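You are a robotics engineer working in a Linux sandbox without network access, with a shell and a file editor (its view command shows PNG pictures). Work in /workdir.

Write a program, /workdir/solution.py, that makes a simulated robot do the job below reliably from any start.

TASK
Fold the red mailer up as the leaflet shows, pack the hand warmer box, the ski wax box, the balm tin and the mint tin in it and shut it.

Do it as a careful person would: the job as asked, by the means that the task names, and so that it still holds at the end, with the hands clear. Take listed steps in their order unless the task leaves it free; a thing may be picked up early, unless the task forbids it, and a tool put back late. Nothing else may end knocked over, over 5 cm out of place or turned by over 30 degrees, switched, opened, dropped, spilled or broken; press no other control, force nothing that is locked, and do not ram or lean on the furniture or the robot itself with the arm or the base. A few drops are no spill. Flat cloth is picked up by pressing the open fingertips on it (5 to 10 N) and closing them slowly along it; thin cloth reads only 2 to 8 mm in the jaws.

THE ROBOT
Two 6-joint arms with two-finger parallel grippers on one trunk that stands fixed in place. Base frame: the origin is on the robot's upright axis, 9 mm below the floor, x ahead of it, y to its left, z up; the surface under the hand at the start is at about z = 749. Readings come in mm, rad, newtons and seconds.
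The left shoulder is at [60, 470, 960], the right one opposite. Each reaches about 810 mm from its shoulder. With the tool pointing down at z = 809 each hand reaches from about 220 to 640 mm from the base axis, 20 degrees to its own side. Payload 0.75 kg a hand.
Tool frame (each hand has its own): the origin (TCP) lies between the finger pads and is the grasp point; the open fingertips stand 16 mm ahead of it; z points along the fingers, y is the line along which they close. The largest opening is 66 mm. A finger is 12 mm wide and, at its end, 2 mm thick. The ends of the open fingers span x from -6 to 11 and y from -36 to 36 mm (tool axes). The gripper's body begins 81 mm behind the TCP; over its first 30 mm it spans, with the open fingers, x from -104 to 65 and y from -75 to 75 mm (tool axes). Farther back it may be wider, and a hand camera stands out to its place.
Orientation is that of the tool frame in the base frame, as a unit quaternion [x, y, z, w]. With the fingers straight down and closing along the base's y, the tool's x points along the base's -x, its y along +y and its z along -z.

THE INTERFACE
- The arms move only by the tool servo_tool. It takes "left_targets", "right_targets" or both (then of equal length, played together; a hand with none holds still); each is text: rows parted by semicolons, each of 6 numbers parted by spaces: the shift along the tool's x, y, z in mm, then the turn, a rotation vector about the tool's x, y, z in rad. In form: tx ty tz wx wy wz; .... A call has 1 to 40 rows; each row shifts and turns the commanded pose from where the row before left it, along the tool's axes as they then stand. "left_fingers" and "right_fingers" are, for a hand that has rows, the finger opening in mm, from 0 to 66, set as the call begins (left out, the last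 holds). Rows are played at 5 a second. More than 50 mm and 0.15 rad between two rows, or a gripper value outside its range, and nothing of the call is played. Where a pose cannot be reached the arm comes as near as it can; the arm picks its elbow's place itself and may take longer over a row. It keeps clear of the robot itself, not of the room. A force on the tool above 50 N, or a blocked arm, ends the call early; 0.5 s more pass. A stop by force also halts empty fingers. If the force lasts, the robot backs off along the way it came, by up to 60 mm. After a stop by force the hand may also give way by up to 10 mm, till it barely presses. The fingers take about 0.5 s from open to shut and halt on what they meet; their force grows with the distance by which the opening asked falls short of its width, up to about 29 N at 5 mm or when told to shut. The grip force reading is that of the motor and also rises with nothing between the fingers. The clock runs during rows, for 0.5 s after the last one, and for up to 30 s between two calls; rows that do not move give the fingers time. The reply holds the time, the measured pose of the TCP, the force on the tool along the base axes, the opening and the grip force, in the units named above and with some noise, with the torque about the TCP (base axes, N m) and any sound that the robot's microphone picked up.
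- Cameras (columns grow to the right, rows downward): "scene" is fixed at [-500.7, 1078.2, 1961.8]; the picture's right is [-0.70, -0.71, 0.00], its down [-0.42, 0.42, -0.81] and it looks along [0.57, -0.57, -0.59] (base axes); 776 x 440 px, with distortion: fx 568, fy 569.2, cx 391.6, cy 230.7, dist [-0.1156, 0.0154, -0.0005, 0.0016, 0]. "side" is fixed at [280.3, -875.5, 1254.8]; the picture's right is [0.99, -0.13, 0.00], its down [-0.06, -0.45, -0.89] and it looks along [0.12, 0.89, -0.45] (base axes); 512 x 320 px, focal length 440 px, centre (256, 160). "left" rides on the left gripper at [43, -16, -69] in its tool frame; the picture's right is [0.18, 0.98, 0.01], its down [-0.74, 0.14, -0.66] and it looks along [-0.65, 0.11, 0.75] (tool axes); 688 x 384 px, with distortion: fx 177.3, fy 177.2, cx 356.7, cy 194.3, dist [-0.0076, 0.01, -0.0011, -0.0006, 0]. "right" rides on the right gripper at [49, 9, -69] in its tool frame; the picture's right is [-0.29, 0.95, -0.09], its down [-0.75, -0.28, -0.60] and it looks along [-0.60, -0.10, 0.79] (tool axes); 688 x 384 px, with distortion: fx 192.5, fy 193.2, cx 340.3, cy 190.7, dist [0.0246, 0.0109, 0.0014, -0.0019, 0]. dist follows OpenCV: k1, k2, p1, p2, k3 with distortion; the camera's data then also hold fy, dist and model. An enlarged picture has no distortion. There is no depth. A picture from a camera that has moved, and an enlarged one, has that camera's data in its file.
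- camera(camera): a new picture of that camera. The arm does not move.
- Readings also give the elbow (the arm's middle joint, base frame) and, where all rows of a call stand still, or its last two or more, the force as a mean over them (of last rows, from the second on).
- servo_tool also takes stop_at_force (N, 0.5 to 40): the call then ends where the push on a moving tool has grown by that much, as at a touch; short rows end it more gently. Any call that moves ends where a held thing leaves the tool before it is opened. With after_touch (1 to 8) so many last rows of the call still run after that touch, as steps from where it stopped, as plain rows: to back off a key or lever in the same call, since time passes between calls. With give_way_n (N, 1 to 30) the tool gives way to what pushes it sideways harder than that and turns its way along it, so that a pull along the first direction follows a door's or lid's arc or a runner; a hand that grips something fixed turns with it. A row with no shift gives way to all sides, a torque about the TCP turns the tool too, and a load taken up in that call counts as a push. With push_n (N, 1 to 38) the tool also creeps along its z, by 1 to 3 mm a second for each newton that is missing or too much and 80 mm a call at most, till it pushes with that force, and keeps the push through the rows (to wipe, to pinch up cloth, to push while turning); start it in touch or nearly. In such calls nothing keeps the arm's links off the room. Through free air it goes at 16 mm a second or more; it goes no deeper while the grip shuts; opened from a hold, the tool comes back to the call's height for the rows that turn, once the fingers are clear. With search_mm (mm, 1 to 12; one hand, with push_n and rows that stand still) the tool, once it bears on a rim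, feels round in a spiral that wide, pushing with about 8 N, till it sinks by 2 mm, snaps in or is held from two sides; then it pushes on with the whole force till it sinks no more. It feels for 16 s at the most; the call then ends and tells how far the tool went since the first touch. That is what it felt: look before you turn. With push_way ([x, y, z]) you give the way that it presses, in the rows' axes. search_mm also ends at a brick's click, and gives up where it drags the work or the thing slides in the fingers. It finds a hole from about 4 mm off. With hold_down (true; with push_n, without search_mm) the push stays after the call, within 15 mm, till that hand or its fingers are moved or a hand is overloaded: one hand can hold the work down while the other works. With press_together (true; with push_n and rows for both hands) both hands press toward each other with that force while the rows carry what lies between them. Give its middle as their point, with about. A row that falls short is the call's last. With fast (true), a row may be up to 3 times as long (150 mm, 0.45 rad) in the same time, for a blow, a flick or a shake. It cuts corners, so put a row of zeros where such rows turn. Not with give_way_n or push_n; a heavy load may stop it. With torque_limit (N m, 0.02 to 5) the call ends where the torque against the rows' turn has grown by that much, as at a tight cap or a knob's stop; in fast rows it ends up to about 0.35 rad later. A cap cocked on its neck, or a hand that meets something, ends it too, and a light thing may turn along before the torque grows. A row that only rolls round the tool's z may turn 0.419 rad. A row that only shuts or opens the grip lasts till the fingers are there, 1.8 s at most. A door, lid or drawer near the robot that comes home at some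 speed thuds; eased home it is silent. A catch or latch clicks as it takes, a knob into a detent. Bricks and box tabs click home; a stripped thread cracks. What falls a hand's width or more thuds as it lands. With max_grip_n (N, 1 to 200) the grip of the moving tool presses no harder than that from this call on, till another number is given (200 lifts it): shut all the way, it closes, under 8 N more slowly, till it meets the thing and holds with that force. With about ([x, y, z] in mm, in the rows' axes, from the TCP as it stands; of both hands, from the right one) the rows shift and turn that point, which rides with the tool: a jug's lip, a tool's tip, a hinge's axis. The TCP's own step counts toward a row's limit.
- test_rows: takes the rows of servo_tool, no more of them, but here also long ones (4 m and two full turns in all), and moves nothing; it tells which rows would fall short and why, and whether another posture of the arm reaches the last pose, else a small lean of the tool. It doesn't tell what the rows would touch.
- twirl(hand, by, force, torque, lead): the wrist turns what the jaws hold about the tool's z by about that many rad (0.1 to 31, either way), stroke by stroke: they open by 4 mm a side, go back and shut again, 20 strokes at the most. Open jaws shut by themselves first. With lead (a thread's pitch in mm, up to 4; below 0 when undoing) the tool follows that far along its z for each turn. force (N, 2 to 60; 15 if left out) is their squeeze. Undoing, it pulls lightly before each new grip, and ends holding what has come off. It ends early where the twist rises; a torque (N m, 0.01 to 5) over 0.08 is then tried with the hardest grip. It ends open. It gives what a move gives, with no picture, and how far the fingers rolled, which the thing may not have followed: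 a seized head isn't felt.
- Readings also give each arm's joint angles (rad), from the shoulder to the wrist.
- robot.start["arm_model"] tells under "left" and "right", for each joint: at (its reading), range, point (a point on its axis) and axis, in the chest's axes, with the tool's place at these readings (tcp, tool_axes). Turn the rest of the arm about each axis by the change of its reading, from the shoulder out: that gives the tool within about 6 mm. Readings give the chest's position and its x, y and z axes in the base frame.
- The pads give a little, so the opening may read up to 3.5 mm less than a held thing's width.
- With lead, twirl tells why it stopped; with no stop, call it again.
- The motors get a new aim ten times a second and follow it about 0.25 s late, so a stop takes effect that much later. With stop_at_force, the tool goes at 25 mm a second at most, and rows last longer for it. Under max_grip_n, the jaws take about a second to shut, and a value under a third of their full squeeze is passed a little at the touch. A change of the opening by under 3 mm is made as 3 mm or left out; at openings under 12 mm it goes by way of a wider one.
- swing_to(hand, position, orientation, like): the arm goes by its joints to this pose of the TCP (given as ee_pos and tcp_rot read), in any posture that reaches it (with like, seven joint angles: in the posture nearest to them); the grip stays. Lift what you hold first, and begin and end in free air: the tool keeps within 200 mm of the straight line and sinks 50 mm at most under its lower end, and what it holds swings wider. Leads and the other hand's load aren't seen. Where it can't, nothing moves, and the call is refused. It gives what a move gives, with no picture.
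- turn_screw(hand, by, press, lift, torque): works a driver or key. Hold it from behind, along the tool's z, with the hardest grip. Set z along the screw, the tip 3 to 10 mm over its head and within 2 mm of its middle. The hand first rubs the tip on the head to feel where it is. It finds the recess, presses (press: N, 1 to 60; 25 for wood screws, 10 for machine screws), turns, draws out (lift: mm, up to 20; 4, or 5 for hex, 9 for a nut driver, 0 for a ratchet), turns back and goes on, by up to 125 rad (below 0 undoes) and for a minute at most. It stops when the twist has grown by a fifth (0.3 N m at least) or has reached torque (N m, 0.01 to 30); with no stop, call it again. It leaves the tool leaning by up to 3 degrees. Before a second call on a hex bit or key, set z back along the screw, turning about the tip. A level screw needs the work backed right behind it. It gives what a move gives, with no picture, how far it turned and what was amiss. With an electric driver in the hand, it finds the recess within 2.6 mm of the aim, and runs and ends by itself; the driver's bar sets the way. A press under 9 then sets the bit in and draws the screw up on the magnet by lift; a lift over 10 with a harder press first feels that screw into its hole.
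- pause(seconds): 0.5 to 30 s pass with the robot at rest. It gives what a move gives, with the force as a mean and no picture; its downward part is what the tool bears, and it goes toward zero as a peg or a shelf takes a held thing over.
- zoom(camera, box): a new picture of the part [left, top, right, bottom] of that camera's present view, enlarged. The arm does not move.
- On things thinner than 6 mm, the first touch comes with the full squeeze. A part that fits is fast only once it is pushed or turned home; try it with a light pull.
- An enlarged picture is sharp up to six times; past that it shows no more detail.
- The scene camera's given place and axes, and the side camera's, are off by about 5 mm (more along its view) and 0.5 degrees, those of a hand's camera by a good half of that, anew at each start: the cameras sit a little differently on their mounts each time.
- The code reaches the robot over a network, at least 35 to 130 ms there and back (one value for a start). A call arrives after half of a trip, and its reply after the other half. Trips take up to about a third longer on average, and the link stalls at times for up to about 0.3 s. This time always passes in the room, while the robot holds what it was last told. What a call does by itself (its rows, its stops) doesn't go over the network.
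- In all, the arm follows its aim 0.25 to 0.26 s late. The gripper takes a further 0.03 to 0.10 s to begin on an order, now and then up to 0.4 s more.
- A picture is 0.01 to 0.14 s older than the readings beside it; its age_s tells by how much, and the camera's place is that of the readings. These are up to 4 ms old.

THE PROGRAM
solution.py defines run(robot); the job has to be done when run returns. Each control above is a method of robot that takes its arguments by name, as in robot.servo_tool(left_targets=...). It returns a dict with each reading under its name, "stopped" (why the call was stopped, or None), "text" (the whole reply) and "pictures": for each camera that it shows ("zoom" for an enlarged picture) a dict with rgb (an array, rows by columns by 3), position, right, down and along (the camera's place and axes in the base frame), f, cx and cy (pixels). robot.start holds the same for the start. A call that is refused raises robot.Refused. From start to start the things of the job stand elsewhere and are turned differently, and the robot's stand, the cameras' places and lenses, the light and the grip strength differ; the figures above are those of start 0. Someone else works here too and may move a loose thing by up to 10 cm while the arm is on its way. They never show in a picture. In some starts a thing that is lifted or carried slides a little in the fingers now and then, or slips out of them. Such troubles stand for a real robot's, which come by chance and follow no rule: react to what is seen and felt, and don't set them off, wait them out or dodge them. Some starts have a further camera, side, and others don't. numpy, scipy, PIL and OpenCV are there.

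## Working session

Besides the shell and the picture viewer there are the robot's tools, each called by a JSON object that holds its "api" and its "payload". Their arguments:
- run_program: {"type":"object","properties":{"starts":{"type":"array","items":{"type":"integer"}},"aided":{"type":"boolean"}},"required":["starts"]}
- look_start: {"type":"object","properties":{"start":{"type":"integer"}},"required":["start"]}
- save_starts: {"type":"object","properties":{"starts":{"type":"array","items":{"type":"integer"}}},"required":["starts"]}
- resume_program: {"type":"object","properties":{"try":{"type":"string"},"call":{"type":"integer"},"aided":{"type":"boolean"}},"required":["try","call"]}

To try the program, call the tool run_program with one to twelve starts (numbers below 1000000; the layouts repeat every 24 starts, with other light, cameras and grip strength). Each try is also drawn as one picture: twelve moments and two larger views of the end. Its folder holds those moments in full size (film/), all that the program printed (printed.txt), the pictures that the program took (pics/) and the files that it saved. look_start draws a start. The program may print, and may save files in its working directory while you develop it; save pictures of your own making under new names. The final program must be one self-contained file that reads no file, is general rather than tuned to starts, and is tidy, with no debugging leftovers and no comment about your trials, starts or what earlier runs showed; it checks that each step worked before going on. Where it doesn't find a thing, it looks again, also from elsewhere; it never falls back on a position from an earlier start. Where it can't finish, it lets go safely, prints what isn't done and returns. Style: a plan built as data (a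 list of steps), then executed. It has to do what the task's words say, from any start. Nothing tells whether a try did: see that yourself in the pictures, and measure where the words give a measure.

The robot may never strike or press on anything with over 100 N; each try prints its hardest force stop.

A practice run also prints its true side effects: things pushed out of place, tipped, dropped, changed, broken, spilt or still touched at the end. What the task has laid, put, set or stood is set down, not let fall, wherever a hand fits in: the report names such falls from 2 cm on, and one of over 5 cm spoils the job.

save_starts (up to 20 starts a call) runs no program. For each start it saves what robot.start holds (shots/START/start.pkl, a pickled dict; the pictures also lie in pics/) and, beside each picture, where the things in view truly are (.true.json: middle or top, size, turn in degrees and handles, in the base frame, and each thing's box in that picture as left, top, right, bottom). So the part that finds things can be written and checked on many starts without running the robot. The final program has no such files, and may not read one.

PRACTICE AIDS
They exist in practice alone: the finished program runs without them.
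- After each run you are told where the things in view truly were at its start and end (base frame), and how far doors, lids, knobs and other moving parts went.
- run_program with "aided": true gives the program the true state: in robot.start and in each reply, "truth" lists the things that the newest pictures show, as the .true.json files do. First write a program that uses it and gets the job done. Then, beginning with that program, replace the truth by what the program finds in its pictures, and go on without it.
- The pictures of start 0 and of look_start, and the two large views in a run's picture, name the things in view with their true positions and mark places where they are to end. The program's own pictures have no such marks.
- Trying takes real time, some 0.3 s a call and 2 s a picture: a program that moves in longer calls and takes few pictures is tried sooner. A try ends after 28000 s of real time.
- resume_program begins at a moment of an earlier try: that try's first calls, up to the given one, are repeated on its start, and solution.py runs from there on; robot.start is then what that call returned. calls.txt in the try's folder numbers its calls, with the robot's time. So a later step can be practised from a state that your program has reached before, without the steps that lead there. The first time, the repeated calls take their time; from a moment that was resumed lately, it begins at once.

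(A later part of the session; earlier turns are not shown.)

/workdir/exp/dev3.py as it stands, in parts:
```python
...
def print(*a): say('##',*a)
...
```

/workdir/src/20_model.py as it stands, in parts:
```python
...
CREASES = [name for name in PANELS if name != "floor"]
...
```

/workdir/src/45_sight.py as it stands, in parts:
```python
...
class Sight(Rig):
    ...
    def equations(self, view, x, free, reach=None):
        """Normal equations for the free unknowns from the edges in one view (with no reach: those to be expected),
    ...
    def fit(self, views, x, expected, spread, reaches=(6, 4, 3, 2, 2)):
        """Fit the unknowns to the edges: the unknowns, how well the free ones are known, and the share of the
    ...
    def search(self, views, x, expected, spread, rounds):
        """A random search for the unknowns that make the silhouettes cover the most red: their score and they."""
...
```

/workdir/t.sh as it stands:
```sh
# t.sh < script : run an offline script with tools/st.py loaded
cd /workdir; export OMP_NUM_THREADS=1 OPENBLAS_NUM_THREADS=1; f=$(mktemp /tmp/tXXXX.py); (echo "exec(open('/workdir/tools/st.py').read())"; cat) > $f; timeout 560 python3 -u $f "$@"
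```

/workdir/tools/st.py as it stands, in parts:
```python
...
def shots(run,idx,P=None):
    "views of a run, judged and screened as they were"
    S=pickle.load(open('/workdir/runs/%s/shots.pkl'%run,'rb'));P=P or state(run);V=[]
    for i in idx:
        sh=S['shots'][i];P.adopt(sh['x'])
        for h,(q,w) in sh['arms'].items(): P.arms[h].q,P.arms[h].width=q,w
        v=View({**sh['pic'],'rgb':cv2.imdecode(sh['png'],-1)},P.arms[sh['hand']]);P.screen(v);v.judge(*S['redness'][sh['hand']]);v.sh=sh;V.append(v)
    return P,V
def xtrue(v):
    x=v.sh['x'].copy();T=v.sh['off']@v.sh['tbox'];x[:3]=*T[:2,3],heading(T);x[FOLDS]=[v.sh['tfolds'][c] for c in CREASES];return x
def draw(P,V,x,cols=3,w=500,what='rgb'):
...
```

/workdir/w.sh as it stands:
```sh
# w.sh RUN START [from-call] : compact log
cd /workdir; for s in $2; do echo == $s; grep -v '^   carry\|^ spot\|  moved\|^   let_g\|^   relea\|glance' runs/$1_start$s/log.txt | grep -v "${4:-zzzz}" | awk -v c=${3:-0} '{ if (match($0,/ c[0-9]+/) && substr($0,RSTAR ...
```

View /tmp/m.png

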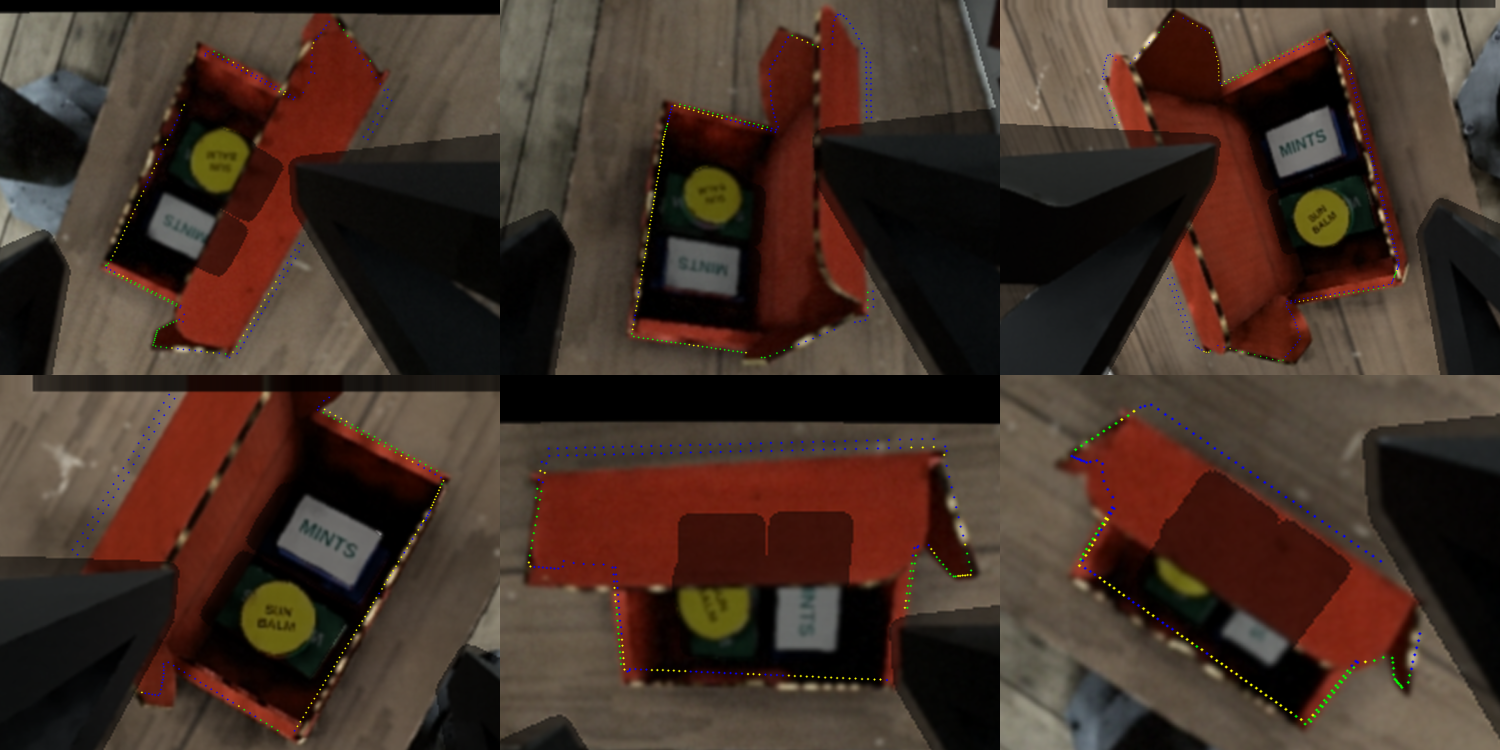

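```bash
cd /workdir && cat src/40_views.py && ./t.sh <<'E'
P,V=shots('068_start3',range(140,146))
x=xtrue(V[-1]);e=V[-1].sh['x']
spread = np.r_[12, 12, 6, 0, [0 if c in P.fast else 4 if abs(P.folds[c]) > 4 else 1 for c in CREASES], np.zeros(30)]
y=P.search(V,e,e,spread,800)[1];print(y[:20])
y,_,a=P.fit(V,y,e,spread);print(y[:20],a)
y,_,a=P.fit(V,x,e,spread);print(y[:20],a,[P.equations(v,y,np.flatnonzero(spread),2)[2:] for v in V])
draw(P,V,y,cols=3,w=500,what='ev')
E
```

```text
# ---------------------------------------------------------------- pictures

def tone(value):
    """Pixel values on a scale on which light and shade leave the differences between the channels alone."""
    return np.log((value + 15) / (330 - value))


def panel_rims(step=4.0):
    """Points along the rims of all panels: the number of the panel, the point and the way along the rim."""
    rims = [(k, (*(a + (b - a) * (i + 0.5) / n), CARD / 2), (*unit(b - a), 0))
            for k, (_, _, _, outline) in enumerate(PANELS.values()) for a, b in zip(outline, np.roll(outline, -1, 0))
            for n in [round(np.linalg.norm(b - a) / step)] for i in range(n)]
    return [np.array(column) for column in zip(*rims)]


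RIM_PANEL, RIM_POINT, RIM_WAY = panel_rims()
CORNER_PANEL = np.concatenate([[k] * len(panel[3]) for k, panel in enumerate(PANELS.values())])
CORNER_POINT = np.array([(x, y, CARD / 2) for panel in PANELS.values() for x, y in panel[3]])
CORNER_RANGE = [np.flatnonzero(CORNER_PANEL == k) for k in range(len(PANELS))]


def carried(poses, points):
    """Each point moved by a pose of its own."""
    return np.einsum("nij,nj->ni", poses[:, :3, :3], points) + poses[:, :3, 3]


class View:
    """A picture without its distortion. Points given to it are in the frame of its camera."""

    def __init__(self, picture, arm=None):
        self.focal = vec(picture["f"], picture.get("fy", picture["f"]))
        self.centre = vec(picture["cx"], picture["cy"]) - 0.5
        lens = np.array([(self.focal[0], 0, self.centre[0]), (0, self.focal[1], self.centre[1]), (0, 0, 1)])
        bend = np.array(picture.get("dist", np.zeros(5)), float)
        rgb = np.ascontiguousarray(picture["rgb"], np.float32)
        self.rgb = cv2.GaussianBlur(cv2.undistort(rgb, lens, bend), (0, 0), 0.6)
        self.clear = (cv2.undistort(np.ones(rgb.shape[:2], np.float32), lens, bend) > 0.99).astype(np.uint8)
        self.redness = tone(self.rgb[..., 0]) - tone(self.rgb[..., 1])
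        self.plain = None            # the tones of the bare table
        u, _, v = np.linalg.svd(np.array([picture["right"], picture["down"], picture["along"]], float).T)
        self.given = pose(u @ v, picture["position"])
        if arm:
            self.hand, self.q = arm.hand, arm.q
            self.mount = inv(forward(arm.hand, arm.q)) @ self.given

    def judge(self, table, card):
        """From the redness of the table and of the card: how much each pixel speaks for card (1) or against (-1)."""
        red, green = self.rgb[..., 0], self.rgb[..., 1]
        evidence = np.clip((self.redness - 0.55 * table - 0.45 * card) / (0.2 * (card - table)), -1, 1)
        lit = np.where(evidence > 0, red - 15, green - 8) / 20
        self.evidence = (evidence * np.clip(lit, 0, 1) * self.clear).astype(np.float32)
        self.coarse = cv2.resize(self.evidence, None, fx=0.5, fy=0.5, interpolation=cv2.INTER_AREA)
        self.excess = np.maximum(red + 15 - 345 / (1 + np.exp(-tone(green) - table)), 0).astype(np.float32)

    def pixels(self, points):
        return points[..., :2] / np.maximum(points[..., 2:], 1) * self.focal + self.centre

    def sample(self, image, pixels):
        shape = pixels.shape[:-1]
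        pixels = np.clip(pixels, -9, 9999).astype(np.float32).reshape(len(pixels), -1, 2)
        return cv2.remap(image, pixels, None, cv2.INTER_LINEAR).reshape(shape + image.shape[2:])

    def hide(self, corners, margin=4):
        """Mark what a convex body covers."""
        front, rear = corners[corners[:, 2] > 4], corners[corners[:, 2] <= 4]
        if len(front):
            a, b = front[:, None], rear[None]
            cuts = (a + (b - a) * (a[..., 2:] - 4) / (a[..., 2:] - b[..., 2:])).reshape(-1, 3)
            hull = cv2.convexHull(np.clip(self.pixels(np.vstack([front, cuts])), -2e4, 2e4).astype(np.int32))
            cv2.fillPoly(self.clear, [hull], 0)
            cv2.polylines(self.clear, [hull], True, 0, 2 * margin)

    def silhouette(self, poses, scale=1.0):
        """Where the panels at these poses fill the picture."""
        mask = np.zeros([round(n * scale) for n in self.clear.shape], np.uint8)
        pixels = (self.pixels(carried(poses[CORNER_PANEL], CORNER_POINT)) + 0.5) * scale - 0.5
        pixels = np.clip(pixels * 16, -1e5, 1e5).astype(np.int32)
        for corners in CORNER_RANGE:
            cv2.fillConvexPoly(mask, pixels[corners], 1, shift=4)
        return mask

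    def contour(self, poses):
        """The rim points that stand out against the background: panel, point, pixel and outward way in the picture."""
        height = -np.einsum("ni,ni->n", poses[:, :3, 2], poses[:, :3, 3])
        facing = np.sign(height)
        points, poses_of = RIM_POINT + np.outer(facing[RIM_PANEL], EZ * CARD / 2), poses[RIM_PANEL]
        local = carried(poses_of, points)
        pixels = self.pixels(local)
        way = self.pixels(carried(poses_of, points + RIM_WAY)) - pixels
        outward = way[:, ::-1] * (-1, 1) * (facing[RIM_PANEL] / (np.linalg.norm(way, axis=1) + 1e-9))[:, None]
        beyond = 2 + 3 * self.focal[0] / np.maximum(local[:, 2:], 1)
        probes = (self.pixels(carried(poses_of, RIM_POINT))[:, None]
                  + outward[:, None] * (beyond * (0, 0, 0, 1) + (-2.5, 0.7, 2.5, 0))[..., None])
        keep = ((self.sample(self.silhouette(poses, 3), probes * 3 + 1) == (1, 0, 0, 0)).all(1)
                & self.sample(self.clear, probes).all(1) & (local[:, 2] > 30)
                & (np.abs(height)[RIM_PANEL] > 0.15 * np.linalg.norm(local, axis=1)))
        return RIM_PANEL[keep], points[keep], pixels[keep], outward[keep]

    def edges(self, pixels, outward, reach):
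        """How far outward of each pixel the red ends, within reach; nan where it does not."""
        steps = np.arange(-reach - 2, reach + 2.1, 0.5)
        lines = pixels[:, None] + outward[:, None] * steps[:, None]
        excess, evidence = self.sample(self.excess, lines), self.sample(self.evidence, lines)
        fall = excess[:, 2:-4] - excess[:, 4:-2]
        before, fall, after = fall[:, :-2], fall[:, 1:-1], fall[:, 2:]
        is_edge = (evidence[:, :-8] > 0.3) & (evidence[:, 8:] < -0.3) & (fall >= before) & (fall > after)
        merit = is_edge * fall / (1 + (steps[4:-4] / reach) ** 2)
        best = np.arange(len(pixels)), merit.argmax(1)
        peak = (after - before)[best] / (4 * (2 * fall - before - after)[best] + 1e-9)
        return np.where(merit[best] > 1.5, steps[4:-4][best[1]] + peak, np.nan)
[407.8 -20.2 -99.3 750.8  90.2  88.3   1.8  56.7  90.   90.   90.   90.   90.   60.1  90.   90.   90.   90.   90.   58.3]
[407.5 -20.2 -99.3 750.8  90.2  88.3   2.3  56.3  90.   90.   90.   90.   90.   56.8  90.   90.   90.   90.   90.   56.8] 0.6775043936731108
[407.7 -20.1 -99.3 750.8  89.5  89.7   0.1  57.3  89.6  81.7  97.5  89.4  89.4  56.4  89.5  94.8  84.5  89.4  89.4  56.5] 0.7146666666666667 [(np.int64(130), np.int64(59)), (np.int64(147), np.int64(59)), (np.int64(186), np.int64(50)), (np.int64(82), np.int64(83)), (np.int64(143), np.int64(55)), (np.int64(110), np.int64(8))]
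```

View /tmp/m.png

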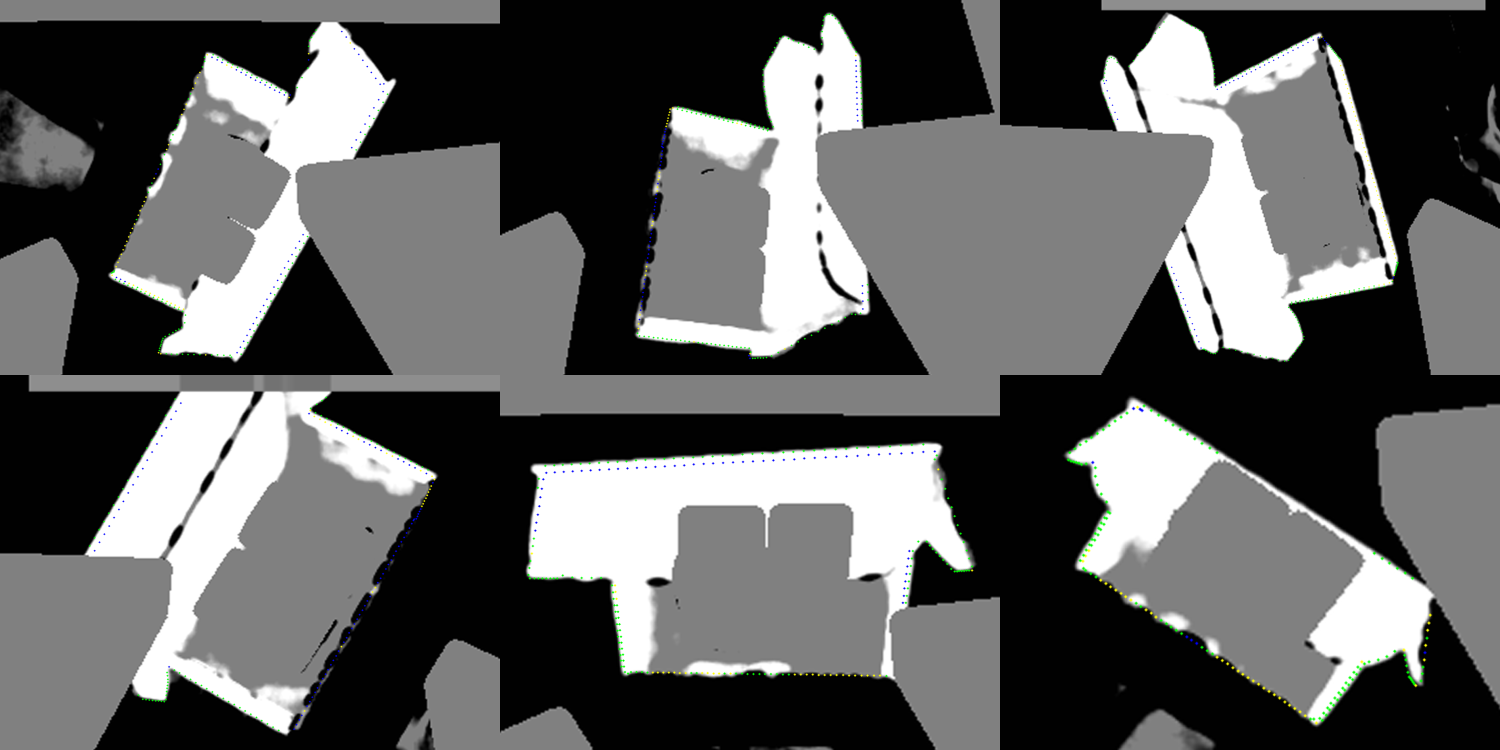

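```bash
cd /workdir && ./w.sh 068 "22" 0 "crank c.* w6" | cut -c1-110 | grep -v "^## at" | head -70; grep -n -B6 -A6 "TEXT\|cut short" runs/068_start0/log.txt | grep -i -B6 -A6 "force" | cut -c1-200 | head -50; grep "moved" runs/068_start5/log.txt | tail -8 | cut -c1-150
```

```text
== 22
# cal [0.4 -5.4 -2.4]
 crank c155 r 0,0,1 w54.5 be-=54
# crank c163 t267 v38:2 cpu1 (446 -38 107) d0,0,0 be-=25
 pinch c169 r -1,1,-1 w25.4 
 pinch c170 r 1,-1,1 w1.9 be-=49
 lead_ c171 r 1,-1,0 w1.8 d-65,0,-52 
# shift c180 t295 v41:2 cpu1 (384 -21 155) d-1,-1,0 be-=25
 crank c188 r -1,-1,0 w57.5 tuck=50
# crank c197 t331 v44:2 cpu1 (384 -21 155) d-1,-1,0 tuck=21
 pinch c203 r -2,0,1 w26.0 
 pinch c204 r 0,-1,2 w2.2 tuck=46
 lead_ c205 r 1,-1,0 w1.9 d-7,19,-39 tuck=48
# shift c215 t360 v47:2 cpu1 (375 1 -164) d-1,1,0 tuck=25
 pinch c221 r 1,-1,-1 w25.9 
 pinch c222 r -1,0,1 w2.0 tuck=46
 lead_ c223 r -1,-1,1 w1.9 d-22,-5,-43 
# shift c234 t391 v50:2 cpu1 (360 -20 -123) d0,1,0 tuck=25
 pinch c240 l 0,0,0 w26.0 d2,-3,4 be-=-0
 pinch c241 l 0,0,0 w0.0 d2,-3,4 be-=12
## While trying to fold the front wall up: the fingers missed the card.
# recover c252 t420 v53:2 cpu1 (365 -21 -127) d-1,2,0 be-=12
 crank c262 l 1,0,2 w55.0 fe-=55
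# crank c271 t453 v56:2 cpu1 (364 -20 -127) d0,1,0 fe-=24
 pinch c277 l 0,0,0 w26.0 d-6,-6,1 fe-=2
 pinch c278 l -1,1,1 w0.0 d-17,-11,-2 fe-=13
## While trying to fold the front wall up: the fingers missed the card.
# recover c289 t480 v59:2 cpu1 (365 -40 -125) d-1,1,0 fe-=14
 pinch c295 l 1,3,5 w25.6 d-6,-5,1 fe-=-0
 pinch c296 l 0,2,1 w0.0 d-17,-10,-2 fe-=11
## While trying to fold the front wall up: the fingers missed the card.
## stop
19-   carry c132 r 1,0,0 w39.0  
20-  moved ski wax box [516.0, -411.0, 759.0] 0.0 1 in box [ 305.9 -166.    10.4]
21-   carry c133 r 0,-1,-1 w39.0  
22-   carry c134 r 0,-1,-1 w46.0  
23-   carry c135 r 0,0,0 w46.0  
24- spot balm tin 1 [-3.1  3. ] [-1.1 -0.6] 86
25:  TEXT ['stopped (left hand): the force on the tool passed its limit at 57 N (the readings are from after the stop)']
26-## While trying to clear the middle of the table: the left arm was stopped: stopped (left hand): the force on the tool passed its limit at 57 N (the readings are from after the stop); the commanded
27-## at [('clear_table', 1734), ('park', 1322), ('carry', 1288), ('begin', 631), ('travel', 556), ('swing', 519)] c140
28-   relea c142 l -1,0,0 w65.8  
29-   relea c144 l 0,1,0 w66.0  
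30-# recover c152 t255 v37:2 cpu1 (396 -85 -41) d0,0,0 
31- spot balm tin 1 [-3.   2.6] [-1.1 -0. ] -45
--
  moved hand warmer box [469.0, -8.0, 755.0] -17.0 0 in box [-34.6   4.6  10.4]
  moved ski wax box [453.0, -73.0, 756.0] 165.0 0 in box [32.3  7.2 11.4]
  moved balm tin [490.0, -7.0, 772.0] -99.0 0 in box [-41.4  24.5  27.4]
  moved mint tin [459.0, -77.0, 773.0] -18.0 0 in box [34.5 14.  28.4]
  moved hand warmer box [483.0, 8.0, 755.0] -20.0 0 in box [-34.3   3.5  10.4]
  moved ski wax box [463.0, -56.0, 756.0] 160.0 0 in box [32.7  6.6 11.4]
  moved balm tin [504.0, 9.0, 772.0] -101.0 0 in box [-42.4  22.9  27.4]
  moved mint tin [469.0, -61.0, 773.0] -22.0 0 in box [35.4 13.9 28.4]
```

```bash
cd /workdir && for s in 0 3 5 8; do echo == $s; grep "^## W" -A1 runs/068_start$s/log.txt | grep -v "^--" | sed 's/While trying to //' | tr -d "'" | cut -c1-160; done; cat src/25_grips.py src/30_arms.py
```

```text
== 0
## clear the middle of the table: the left arm was stopped: stopped (left hand): the force on the tool passed its limit at 57 N (the readings are from after the
## at [(clear_table, 1734), (park, 1322), (carry, 1288), (begin, 631), (travel, 556), (swing, 519)] c140
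## clear the middle of the table: the fingers missed the mint tin.
## at [(clear_table, 1734), (park, 1322), (carry, 1294)] c173
## fold the tuck flap and the lids wings: the right arm cannot swing there: it found no way there; nothing moved.
## at [(fold_flaps, 1767), (pinch, 1382), (begin, 631), (travel, 556), (swing, 514)] c788
== 3
## clear the middle of the table: the fingers missed the ski wax box.
## at [(clear_table, 1734), (park, 1322), (carry, 1294)] c117
## shut the lid: the mailers shape cannot be made out.
## at [(shut, 1837), (tuck_wings, 1813), (arrange, 1528), (shift, 1488), (look, 1994), (look, 1038)] c940
== 5
## pack the mint tin: the left arm cannot swing there: it found no way there; nothing moved.
## at [(<lambda>, 1893), (pack, 1744), (spot, 2005), (spot, 1239), (withdraw, 564), (travel, 556), (swing, 514)] c719
## shut the lid: the mailers shape cannot be made out.
## at [(shut, 1837), (tuck_wings, 1813), (arrange, 1528), (shift, 1488), (look, 1994), (look, 1038)] c847
== 8
## pack the hand warmer box: the mailers shape cannot be made out.
## at [(<lambda>, 1893), (pack, 1756), (look, 1994), (look, 1038)] c734
## pack the ski wax box: the fingers missed the ski wax box.
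## at [(<lambda>, 1893), (pack, 1752), (carry, 1294)] c762
## shut the lid: the mailers shape cannot be made out.
## at [(shut, 1837), (tuck_wings, 1813), (arrange, 1528), (shift, 1488), (look, 1994), (look, 1038)] c977
# ---------------------------------------------------------------- ways to put the fingers on the card
# All in the mailer's frame. A side is 1 (its panels end in "+") or -1.

TAG = {1: "+", -1: "-"}
WORKER = {1: "right", -1: "left"}    # the hand on each side when the front wall faces the robot


def tool_at(tip, back, across):
    """The tool pose with its fingertips' middle at tip, its wrist toward back and its y near across."""
    z = -unit(back)
    x = unit(np.cross(across, z))
    R = np.c_[x, np.cross(z, x), z]
    return pose(R, np.asarray(tip, float) - R @ TIP)


def tip_of(T):
    return apply(T, TIP)


def backed(T, by):
    return T @ pose(p=(0, 0, -by))


def raised(T, by):
    return pose(p=(0, 0, by)) @ T


def outside_point(folds, panel, at, off=0.0):
    return apply(panel_poses(folds)[panel], (*at, -off))


def stages(folds, key):
    """Crease angles from these on to those of a key, in small steps."""
    n = max(1, math.ceil(max(abs(angle - folds[crease]) for crease, angle in key.items()) / 9))
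    return [{**folds, **{c: folds[c] + (angle - folds[c]) * (i + 1) / n for c, angle in key.items()}} for i in range(n)]


def pinch_pose(folds, panel, at, toward, thick=CARD):
    """Fingers on both faces of a panel at a point of the flat blank, the wrist toward an angle in its plane."""
    return panel_poses(folds)[panel] @ tool_at((*at, thick / 2), turn(EZ, toward) @ EX, EZ)


def crank_pose(flap, at, lean, angle, opening, height=0.0):
    """One fingertip on the card at a point behind a flap's crease, the other toward its edge and raised by an angle.
    The hand leans along the crease, and so stands on the fingertips' corners."""
    axis = PANELS[flap][2]
    inward, R = np.cross(axis, EZ), turn(axis, angle)
    pivot = vec(*at, CARD + height + 2 * max(0.0, math.sin(math.radians(angle))))
    R = R @ turn(inward, lean)
    return tool_at(pivot + R @ (5.6 * np.sign(lean) * axis - inward * opening / 2), R @ EZ, R @ inward)


def scoop_pose(side, x, z, slope):
    """Fingers above and below a side strip, the wrist outward and up by slope, and leaning away from the lid."""
    R = turn(-side * EY, slope)
    return tool_at((side * x, -24, z), R @ EX * side - 0.35 * EY, R @ EZ)


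def straddle(side, outer, top, inner):
    """One fingertip behind the inner wall and one behind the outer wall of a side strip: the pose and the opening."""
    folds = {"outer" + TAG[side]: outer, "top" + TAG[side]: top, "inner" + TAG[side]: inner}
    touch = outside_point(folds, "inner" + TAG[side], (side * 188, -8))
    R = turn(side * EY, min(56, 180 - outer - (top + inner) / 2))
    across, normal = R @ EX * side, panel_poses(folds)["outer" + TAG[side]][:3, 2]
    opening = (outside_point(folds, "outer" + TAG[side], (side * 120, 0)) - touch) @ normal / (across @ normal + 1e-9)
    opening = opening if 0 < opening < 55 and outer >= 80 else 55
    skew = np.interp(outer + top + inner, (200, 260), (0, 0.45))
    return tool_at(touch + across * opening / 2, R @ EZ - skew * EY, across), opening


def wall_grip(side, height=42.0, opening=9.0, lean=0.0):
    """Fingers down both faces of a rolled side wall, the outer one on it."""
    R = turn(side * EY, lean)
    return tool_at(vec(side * 94.7, -5, height) - R @ EX * side * opening / 2, R @ EZ - 0.47 * EY, R @ EX * side)
# ---------------------------------------------------------------- moving the arms

class Trouble(Exception):
    """A step did not work."""


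class NoWay(Trouble):
    """An arm cannot get somewhere; it has not moved."""


JOINT_AXES = (2, 1, 1, 2, 1, 2)
STIFFNESS = vec(55, 240, 280, 80, 120, 15) * 1e3     # of the joints, N mm / rad
MASSES = ((1, (10, 0, 200), 0.8), (2, (0, 0, 105), 0.32), (3, (0, 0, 51), 0.41), (4, (0, 0, 46), 0.115),
          (5, (-10, 0, 115), 0.6))


class Arm:
    """One arm: its readings, its command, and the errors between its readings and its true pose."""

    def __init__(self, hand, reply):
        self.hand = hand
        self.zero = np.zeros(6)      # true joint angles less the read ones
        self.shift = np.zeros(3)     # true place of the shoulder less the nominal one
        self.way = np.zeros(6)       # the way that each joint moved last
        self.read(reply)
        self.rest_here()

    def read(self, reply):
        self.q = read_joints(self.hand, reply)
        self.width = reply[self.hand + "_gripper_width"]
        self.force = np.array(reply[self.hand + "_force"], float)

    def rest_here(self):
        self.aim, self.passed, self.order = self.q.copy(), self.q.copy(), self.q.copy()
        self.command = forward(self.hand, self.q)

    def true_pose(self, q=None):
        return pose(p=self.shift) @ forward(self.hand, (self.q if q is None else q) + self.zero)

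    def readings_for(self, T, near):
        q, spare = joints_for(self.hand, pose(p=-self.shift) @ T, near + self.zero)
        return q - self.zero, spare

    def trail(self, q):
        """Reading less command: weight pulls each joint down, and friction leaves it behind."""
        frames = links(self.hand, q)
        load = np.zeros(6)
        for k, middle, mass in MASSES:
            p = apply(frames[k], middle)
            load[:k + 1] += [T[:3, a] @ np.cross(p - T[:3, 3], -EZ * mass * 9.81e-3)
                             for T, a in zip(frames[:k + 1], JOINT_AXES)]
        sag = vec(0, 0.3, 0, 0, 0, 0) + vec(0, 0.145, 0.12, 0.7, 0.4, 0) * load
        lag = vec(0.13, 0.62 + 0.075 * abs(load[1]), 0.35, 0.17, 0.2, 0.17)
        return np.radians(sag - self.way * lag)

    def give(self, q, push):
        """How far each joint gives when the fingertips push with this force."""
        frames = links(self.hand, q + self.zero)
        tip = apply(frames[-1], TIP)
        return np.array([T[:3, a] @ np.cross(tip - T[:3, 3], push) for T, a in zip(frames, JOINT_AXES)]) / STIFFNESS

    def lead(self, aim):
        """The joint command that brings the readings to aim."""
        moving = np.abs(aim - self.passed) > 0.0012
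        self.way[moving] = np.sign(aim - self.passed)[moving]
        self.passed[moving] = aim[moving]
        self.order[moving] = (aim - self.trail(aim))[moving]
        self.aim = aim
        return self.order

    def rows(self, aims, push):
        rows = []
        for aim in aims:
            step = inv(self.command) @ forward(self.hand, self.lead(aim) + self.give(aim, push))
            row = np.r_[step[:3, 3], rotvec(step[:3, :3])]
            row = np.round(row / max(1, np.linalg.norm(row[:3]) / 49.5, np.linalg.norm(row[3:]) / 0.149), 5)
            self.command = self.command @ pose(rot(row[3:]), row[:3])
            rows.append(" ".join("%.5f" % x for x in row))
        return ";".join(rows)

    def off_platform(self, q):
        corners = apply(forward(self.hand, q), HAND_CORNERS)
        return np.maximum(corners[:, 0] - 180, corners[:, 2] - 850).min()

    def follow(self, poses, q, least=-math.inf):
        """The readings along poses from posture q on, and the least room (degrees) left to the arm's limits."""
        path, room = [], 90.0
        for T in poses:
            q, spare = self.readings_for(T, q)
            path.append(q)
            room = min(room, (spare - 3) / 1.5, np.degrees(np.minimum(q - JOINT_LOW, JOINT_HIGH - q)).min(),
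                       math.degrees(abs(q[4])) * 1.2 - 6, 2 * self.off_platform(q))
            if room < least:
                break
        return path, room

    def postures(self, poses, least=-math.inf):
        """For each wrist posture at the first pose: the room left along the poses, and the joint angles."""
        q = self.readings_for(poses[0], self.aim)[0]
        starts = [np.r_[q[:3], wrap(a)] for a in (q[3:], q[3:] * (1, -1, 1) + (math.pi, 0, math.pi))]
        return [(self.follow(poses, q, least)[1], q) for q in starts]
```

```bash
cd /workdir && ./w.sh 068 5 820 | cut -c1-130 | head -60; cat src/50_survey.py
```

```text
== 5
# shift c847 t1582 v128:7 cpu18 (475 -25 -105) d0,1,1 
## While trying to shut the lid: the mailer's shape cannot be made out.
## at [('shut', 1837), ('tuck_wings', 1813), ('arrange', 1528), ('shift', 1488), ('look', 1994), ('look', 1038)] c847
# recover c866 t1625 v135:5 cpu10 (476 -25 -105) d0,2,1 
 pinch c872 l 0,0,-1 w22.0 
 pinch c873 l 1,1,0 w2.0 w-=58
 tuck_ c876 l -4,9,23 w2.8 r -2,3,11 w0.0 d7,22,15 tuck=53 t+=96 i+=83 w+=51 w-=108
 tuck_ c877 r 1,0,0 w0.0 d7,22,15 lid=27 w+=49
 shut c881 r -4,-3,14 w61.2 d1,28,18 B=91 tuck=86 w+=40
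 shut c884 l 1,-1,-3 w12.0 d2,27,18 w+=33
 hold_ c888 l -1,2,2 w0.0 d1,28,18 w+=31 w-=91
 hold_ c889 l 0,0,-2 w0.0 d1,28,18 
 shut c890 r -2,-3,2 w60.4 d1,28,18 
 shut c891 r -2,-2,4 w58.0 d1,28,18 tuck=113
 shut c892 r -3,-2,6 w50.4 d1,28,18 tuck=126
 shut c893 r -2,2,6 w44.0 d1,28,18 lid=22 tuck=137 w+=43
 TEXT ['stopped in row 3 (right hand): the held thing left the tool']
 shut c897 r -1,3,8 w34.8 d1,28,18 lid=24 tuck=148
 shut c898 r -2,6,14 w35.2 d1,28,18 lid=27 tuck=145
 shut c899 r -3,6,13 w36.0 d1,28,18 w+=41
 shut c900 r -2,5,13 w36.4 d1,28,18 lid=29 w+=38
 shut c901 r 0,6,8 w48.0 d1,28,18 lid=31 tuck=118
 shut c902 r 0,12,19 w49.6 d2,28,18 lid=23 tuck=116 w+=43
 shut c903 r -1,16,20 w66.0 d1,29,18 lid=28 tuck=86 w+=41
 shut c904 r -2,22,31 w66.0 d3,32,19 lid=18 tuck=82 w+=43
 shut c905 r -3,26,41 w66.0 d5,35,20 lid=10
 shut c906 r -3,25,42 w66.0 d5,35,20 
 shut c907 l -1,0,-4 w0.0 d5,35,20 tuck=84 w-=77
 shut c909 r 1,3,-3 w66.0 d-2,57,19 lid=7 tuck=71 w-=62
# shut c929 t1744 v141:5 cpu11 (509 19 -143) d0,-1,0 lid=9 tuck=71 i+=90/84 w+=43 i-=90/85 w-=62
 pinch c936 l 0,-1,-1 w25.6 lid=11 tuck=68 i+=84
 pinch c937 l -1,0,-2 w8.8 
 lead_ c938 l -3,0,-2 w8.8 d-85,47,-22 
# shift c959 t1805 v147:5 cpu10 (426 -30 -120) d-1,1,1 i+=90/84
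 pinch c966 r 0,0,-1 w25.6 t+=95
 pinch c967 r -1,1,-1 w8.8 
 lead_ c968 r 0,-2,-1 w8.8 d-10,-50,-17 
# shift c992 t1872 v153:6 cpu14 (473 -51 -103) d0,1,0 
 pinch c999 l -1,-1,-2 w22.4 
 pinch c1000 l 0,0,-1 w2.0 
 TEXT ['stopped in row 9 (right hand): the held thing left the tool']
 tuck_ c1006 l -1,2,3 w2.0 r 1,0,-2 w0.0 d1,-5,0 tilt3 w+=90 w-=92
 tuck_ c1007 r 0,-1,-1 w0.0 d1,-5,0 tilt3 w+=88
 shut c1011 r 1,4,4 w56.8 d2,-4,-1 tilt2 lid=43 tuck=74
 shut c1014 l 0,0,-1 w12.0 
 hold_ c1019 l 0,0,1 w0.0 tuck=75
 hold_ c1020 l 2,0,-2 w0.0 w-=90
 shut c1021 r 0,3,3 w57.2 
 shut c1022 r 0,1,0 w52.8 lid=46 tuck=86
 shut c1023 r -1,2,3 w50.4 tuck=93
 shut c1024 r -1,2,3 w42.4 tuck=108
 shut c1025 r -2,1,4 w34.4 lid=49 tuck=124
 shut c1026 r -2,1,6 w34.0 lid=57
 shut c1027 r -2,-1,3 w34.4 lid=59
 shut c1028 r -2,-3,-1 w34.4 lid=63 tuck=121
 shut c1029 r 0,-2,-2 w37.6 lid=69 tuck=118
 shut c1030 r 0,0,1 w38.0 lid=72 tuck=110
 shut c1031 r 3,10,7 w64.4 d-1,10,6 F=85 lid=63 tuck=101 w-=92
 shut c1032 r 4,11,6 w64.8 d-1,10,6 
# ---------------------------------------------------------------- the table, the leaflet's stand and the things to pack

class Good:
    """A thing to pack. Its frame lies under its middle, x across it and y along it."""
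    height = 17.5

    def __init__(self, name, colour, width, length):
        self.name, self.colour, self.usual = name, colour, vec(width, length)
        self.size, self.round = self.usual, width == length
        self.pose = None             # on the table
        self.seat = None             # in the mailer's frame, once it is packed

    def points(self):
        outline = vec((-1, -1), (1, -1), (1, 1), (-1, 1)) * self.size / 2
        points = spread(outline, 8.0) * (1, 1, 0)
        if self.round:
            points /= np.maximum(1, np.linalg.norm(points, axis=1, keepdims=True) / (self.size[0] / 2))
        return points + EZ * self.height


def best_run(values):
    """The run of neighbours with the greatest sum in any row: that sum, the row, and where the run begins and ends."""
    total = np.pad(np.cumsum(np.atleast_2d(values), 1), ((0, 0), (1, 0)))
    gain = total - np.minimum.accumulate(total, 1)
    row, end = np.unravel_index(gain.argmax(), gain.shape)
    return gain[row, end], row, total[row, :end + 1].argmin(), end


def grid(frame, us, vs):
    return apply(frame, block(us, vs, (0,))).reshape(len(us), len(vs), 3)


def likeness(tones, colour):
    """How much each pixel speaks for a colour (1) or against it (-1), from its tones less those of the table."""
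    red, green, blue = np.moveaxis(tones, -1, 0)
    margins = {"green": (green - red - 0.5, green - blue + 0.2, green + 0.5),
               "blue": (green - red - 0.35, blue - green - 0.35, blue - 0.3),
               "yellow": (green - blue - 0.25, red - green + 0.55, green - 0.4),
               "white": (blue - 0.9, green - 0.8, red - 0.5),
               "table": (0.3 - abs(green - red), 0.3 - abs(blue - green), 0.8 - abs(green + 0.15))}[colour]
    return np.clip(np.min(margins, 0) * 5, -1, 1)


def consensus(maps):
    return np.nansum(maps, 0) / (np.isfinite(maps).sum(0) + 0.5)


class Surveyor(Sight):
    """Maps where the table is free and finds the things to pack."""

    def __init__(self, robot):
        super().__init__(robot)
        self.goods = [Good("hand warmer box", "green", 50, 85), Good("ski wax box", "blue", 42, 80),
                      Good("balm tin", "yellow", 50, 50), Good("mint tin", "white", 41, 61)]
        self.stand = NOTHING         # points on the leaflet's stand
        self.unsure = None           # points at the table's height that did not look like table

    def mind_things(self, but=None):
        """From now on keep clear of the stand and of the goods on the table."""
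        self.things = np.vstack([self.stand] + [apply(good.pose, good.points()) for good in self.goods
                                                if good is not but and good.pose is not None])

    def from_above(self, view, points):
        """The tones in a view at these points less those of the table; nan where the view does not show them."""
        def tones(at):
            local = apply(inv(camera), at)
            pixels = view.pixels(local)
            shown = (view.sample(view.clear, pixels) > 0) & (local[..., 2] > 20)
            shown &= camera[2, 3] - at[..., 2] > 0.4 * np.linalg.norm(local, axis=-1)
            return np.where(shown[..., None], tone(view.sample(view.rgb, pixels)), np.nan)

        camera = self.camera(view)
        if view.plain is None:
            around = tones(grid(self.placed(0, 0, 0), range(330, 650, 8), range(-450, 450, 8))).reshape(-1, 3)
            view.plain = self.table_tones(view, around)
        return tones(points) - view.plain

    def table_tones(self, view, tones):
        tones = tones[abs(tones[..., 0] - tones[..., 1] - self.redness[view.hand][0]) < 0.3]
        return np.percentile(tones, 45, axis=0) if len(tones) > 40 else np.nan

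    def find_line(self, views, angles, us, measure):
        """The straight edge on the table that measures the most: a frame at its right end, with x across it."""
        best, vs = (4.0, None), np.arange(-600, 800, 12)
        for angle in angles:
            frame = self.placed(0, 0, angle)
            points = grid(frame, us, vs)
            tones = np.array([self.from_above(view, points) for view in views])
            tones[:, blank_cover(apply(inv(self.box), points)[..., :2], 8)] = np.nan
            steps = (tones[:, 3:] + tones[:, 2:-1] - tones[:, 1:-2] - tones[:, :-3]) / 2
            score, row, begin, _ = best_run(consensus(measure(*np.moveaxis(steps, -1, 0))))
            if score > best[0]:
                best = (score, frame @ pose(p=(np.mean(us[row + 1:row + 3]), vs[begin], 0)))
        return best[1]

    def look_round(self):
        """Pictures of the whole table within reach."""
        views = []
        for hand in HANDS:
            self.withdraw(OTHER[hand])
            for x, y in ((280, 120), (320, 420), (520, 420), (580, 150)):
                target = vec(x, SIDE[hand] * y, self.table)
                views.append(self.look_down(hand, target, 160, self.outlooks(hand, target, 40, 50, (280, 430))))
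        return views

    def look_down(self, hand, target, radius, outlooks):
        """Take the picture that shows the most of the table round a point, and the most nearly from above."""
        ground = target + block(*[np.linspace(-radius, radius, 9)] * 2, (0,))

        def worth(view):
            camera = self.camera(view)
            shown = view.sample(view.clear, view.pixels(apply(inv(camera), ground))).mean()
            return 10 * shown - 5 * math.acos(unit(camera[:3, 3] - target)[2])

        return self.visit(hand, outlooks, worth)

    def map_table(self, views):
        """Find the table's near edge, the foot of the leaflet's stand, and where the table is bare."""
        edge = self.find_line(views, range(-20, 21, 2), np.arange(140, 400, 6), lambda red, green, blue: np.minimum(
            abs(red + green + blue) / 3 + 2 * abs(red - green), 0.5) - 0.12)
        self.edge = self.placed(170, 0, 0) if edge is None else edge
        self.edge = self.edge @ pose(p=EX * min(0, self.on_table(self.box[:3, 3]) - 50))
        foot = self.find_line(views, range(-40, 41, 2), np.arange(380, 900, 6),
                              lambda red, green, blue: np.clip(blue, -0.2, 0.7) - 0.3)
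        if foot is not None:
            board = block((0,), range(-10, 471, 16), range(0, 300, 18))
            self.stand = apply(foot, np.vstack([board + 0.5 * board[:, 2:] * EX, block(range(0, 220, 10), (-10,), (3,))]))
            self.screens = [apply(foot, [(z / 2, y, z) for y in (-10, 470) for z in (10, 300)])]
        ground = grid(self.placed(0, 0, 0), range(150, 750, 8), range(-600, 600, 8))
        bare = consensus([likeness(self.from_above(view, ground), "table") for view in views])
        bare[blank_cover(apply(inv(self.box), ground)[..., :2], 8)] = 1
        for good in self.goods:
            bare[np.linalg.norm(ground - good.pose[:3, 3], axis=-1) < 65] = 1
        self.unsure = cKDTree(np.vstack([ground[cv2.blur(bare, (5, 5)) < 0.1], ground[0]]))

    def find_goods(self, views):
        """Find roughly where the things that are still to be packed lie."""
        ground = grid(self.placed(0, 0, 0), range(150, 780, 4), range(-680, 680, 4))
        tones = np.array([self.from_above(view, ground + EZ * Good.height) for view in views])
        setting = 0.6 * cv2.blur(consensus(likeness(tones, "table")), (37, 37))
        for good in self.goods:
            if good.seat is None:
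                alike = consensus(likeness(tones, good.colour))
                score = cv2.GaussianBlur(alike, (0, 0), 3) - cv2.blur(np.maximum(alike + 0.6, 0), (45, 45)) + setting
                if score.max() < -0.3:
                    raise Trouble("the %s is not in sight" % good.name)
                good.pose = pose(p=ground[np.unravel_index(score.argmax(), score.shape)])
                setting[np.linalg.norm(ground - good.pose[:3, 3], axis=-1) < 40] = -9

    def outline(self, view, good):
        """Find a thing near its last place in a view from above and fit its outline; tell whether it was found."""
        wide, near = np.arange(-150, 151, 2.0), np.arange(-64, 64.1, 0.5)
        ground = grid(raised(good.pose, good.height), wide, wide)
        view.plain = 0
        view.plain = self.table_tones(view, self.from_above(view, ground)[apply(inv(self.edge), ground)[..., 0] > 10])
        tones = self.from_above(view, ground)
        alike = np.nan_to_num(likeness(tones, good.colour), nan=-0.7)
        score = cv2.GaussianBlur(alike, (0, 0), 7) - cv2.blur(alike, (81, 81))
        for colour in {"green", "blue", "yellow"} - {good.colour}:
            score -= 4 * cv2.blur((likeness(tones, colour) > 0.7) * 1.0, (23, 23))
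        score -= np.linalg.norm(ground - good.pose[:3, 3], axis=-1) / 500
        score[apply(inv(self.edge), ground)[..., 0] < 0] = -9
        middle = ground[np.unravel_index(score.argmax(), score.shape)]

        def rectangle(angle):
            frame = pose(turn(EZ, angle), middle)
            patch = self.from_above(view, grid(frame, near, near))
            own = np.nan_to_num(np.maximum(likeness(patch, good.colour), likeness(patch, "white")), nan=-0.3)
            for colour in {"green", "blue", "yellow"} - {good.colour}:
                own[likeness(patch, colour) > 0.7] = -1
            along = slice(88, 168)
            for _ in range(3):
                across = slice(*best_run(own[:, along].sum(1))[2:])
                total, _, *ends = best_run(own[across].sum(0))
                along = slice(*ends)
            ends = near[0] - 0.25 + 0.5 * vec((across.start, along.start), (across.stop, along.stop))
            size = (ends[1] - ends[0]) / (0.894 if good.round else 1)
            return total - 5 * (size[0] > size[1]) * total, angle, frame @ pose(p=(*ends.mean(0), -good.height)), size

        best = max(map(rectangle, range(0, 180, 10)), key=lambda fit: fit[0])
        _, _, place, size = max(map(rectangle, range(best[1] - 6, best[1] + 7)), key=lambda fit: fit[0])
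        if score.max() > 0.15:
            good.pose = place
        if score.max() < 0.15 or np.abs(size / good.usual - 1).max() > 0.17:
            return False
        good.size = size
        return True

    def spot(self, good):
        """Find just how a thing lies; where it is not, look from higher up, and then all round."""
        for k, height in enumerate((200, 330, 200, 200, 330, 200, 240)):
            if k == 3:
                self.find_goods(self.look_round())
            hand, target = HANDS[int(good.pose[1, 3] < 0)], apply(good.pose, EZ * good.height)
            self.withdraw(OTHER[hand])
            outlooks = (self.outlooks(hand, target, 40, 30, (height - 20, height + 30), 14)
                        or self.outlooks(hand, target, 40, 30, (height - 40, height + 80), 40))
            view = self.look_down(hand, target, 50 if height < 300 else 140, outlooks)
            if self.outline(view, good) and height < 300 and np.linalg.norm(good.pose[:2, 3] - target[:2]) < 35:
                self.mind_things()
                return
        raise Trouble("the %s cannot be made out" % good.name)

    def survey(self):
        """Learn the arms' errors and where everything is."""
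        self.find_blank(self.robot.start["pictures"])
        views = self.calibrate()[::2] + self.look_round()
        self.find_goods(views)
        self.map_table(views)
        self.mind_things()
        for good in sorted(self.goods, key=lambda good: good.pose[1, 3]):
            self.spot(good)
```

```bash
cd /workdir && ./w.sh 068 5 1031 | cut -c1-130 | head -24; ls runs/068_start0; sed -n 136,143p runs/068_start0/calls.txt | cut -c1-420; sed -n 24,48p runs/068_start0/log.txt | cut -c1-120
```

```text
== 5
 shut c1031 r 3,10,7 w64.4 d-1,10,6 F=85 lid=63 tuck=101 w-=92
 shut c1032 r 4,11,6 w64.8 d-1,10,6 
 shut c1033 r 4,11,6 w64.8 d-1,10,6 
 shut c1034 r 2,8,1 w66.0 d-1,10,6 F=88 lid=82 tuck=96 w-=97
 shut c1035 r 3,8,7 w66.0 d-1,10,6 lid=85 tuck=94 t-=95 i-=84 w-=95
 shut c1036 r 3,8,7 w66.0 d-1,10,6 w-=89
 shut c1037 l 12,-14,-34 w0.0 d9,19,3 
 shut c1039 r 1,0,-1 w66.0 d28,13,7 
# shut c1062 t2003 v160:6 cpu14 (470 -20 -110) d0,0,0 lid=83 tuck=110/95 w+=89 i-=90/84 w-=92/89
 shut c1065 r 0,0,1 w66.0 
 hold_ c1068 l 1,0,1 w0.0 
 hold_ c1069 l 1,1,0 w0.0 
 shut c1070 r 0,0,1 w66.0 
 shut c1071 r -1,-1,0 w66.0 
 shut c1072 r -1,1,5 w65.6 lid=89 tuck=91
 shut c1073 r -1,1,1 w66.0 lid=91 tuck=88
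 shut c1074 r -1,1,1 w66.0 
 shut c1075 l 0,-1,-3 w0.0 
 shut c1077 r -1,1,1 w66.0 
# shut c1085 t2055 v166:2 cpu1 (471 -22 -110) d-1,1,0 lid=109/91 tuck=90 w+=89 w-=92
## The mailer is folded, packed and shut.
calls.txt
film
film.png
log.txt
pics
printed.txt
shots.pkl
solution.py
states.pkl
136 227.2 s swing_to
137 229.7 s swing_to
138 230.8 s pause
139 231.0 s camera
140 233.9 s swing_to
141 234.8 s swing_to
142 235.8 s servo_tool
143 236.7 s swing_to
 spot balm tin 1 [-3.1  3. ] [-1.1 -0.6] 86
  TEXT ['stopped (left hand): the force on the tool passed its limit at 57 N (the readings are from after the stop)']
## While trying to clear the middle of the table: the left arm was stopped: stopped (left hand): the force on the tool p
## at [('clear_table', 1734), ('park', 1322), ('carry', 1288), ('begin', 631), ('travel', 556), ('swing', 519)] c140
   relea c142 l -1,0,0 w65.8  
   relea c144 l 0,1,0 w66.0  
# recover c152 t255 v37:2 cpu1 (396 -85 -41) d0,0,0 
 spot balm tin 1 [-3.   2.6] [-1.1 -0. ] -45
   carry c159 l 0,2,-1 w62.0  
  moved balm tin [564.0, 238.0, 758.0] -176.0 0 in box [-83.6 355.3   9.4]
   carry c160 l 1,3,0 w45.8  
  moved balm tin [400.0, 410.0, 767.0] -105.0 0 in box [-320.2  377.5   18.4]
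   carry c161 l -1,-1,-1 w45.8  
  moved balm tin [401.0, 409.0, 758.0] -105.0 0 in box [-318.8  377.4    9.4]
   carry c162 l 1,0,1 w45.8  
   carry c163 l 1,0,1 w52.6  
   carry c164 l 1,1,0 w52.6  
 spot mint tin 1 [-2.2 -1.3] [ 0. -1.] 0
  moved mint tin [309.0, 174.0, 757.0] 34.0 0 in box [-234.1  139.7    8.4]
  moved mint tin [305.0, 190.0, 757.0] 34.0 0 in box [-247.6  149.2    8.4]
  moved mint tin [303.0, 194.0, 757.0] 33.0 0 in box [-251.7  150.9    8.4]
   carry c172 l 0,0,0 w53.7  
   carry c173 l 0,0,-1 w0.0  
## While trying to clear the middle of the table: the fingers missed the mint tin.
## at [('clear_table', 1734), ('park', 1322), ('carry', 1294)] c173
```

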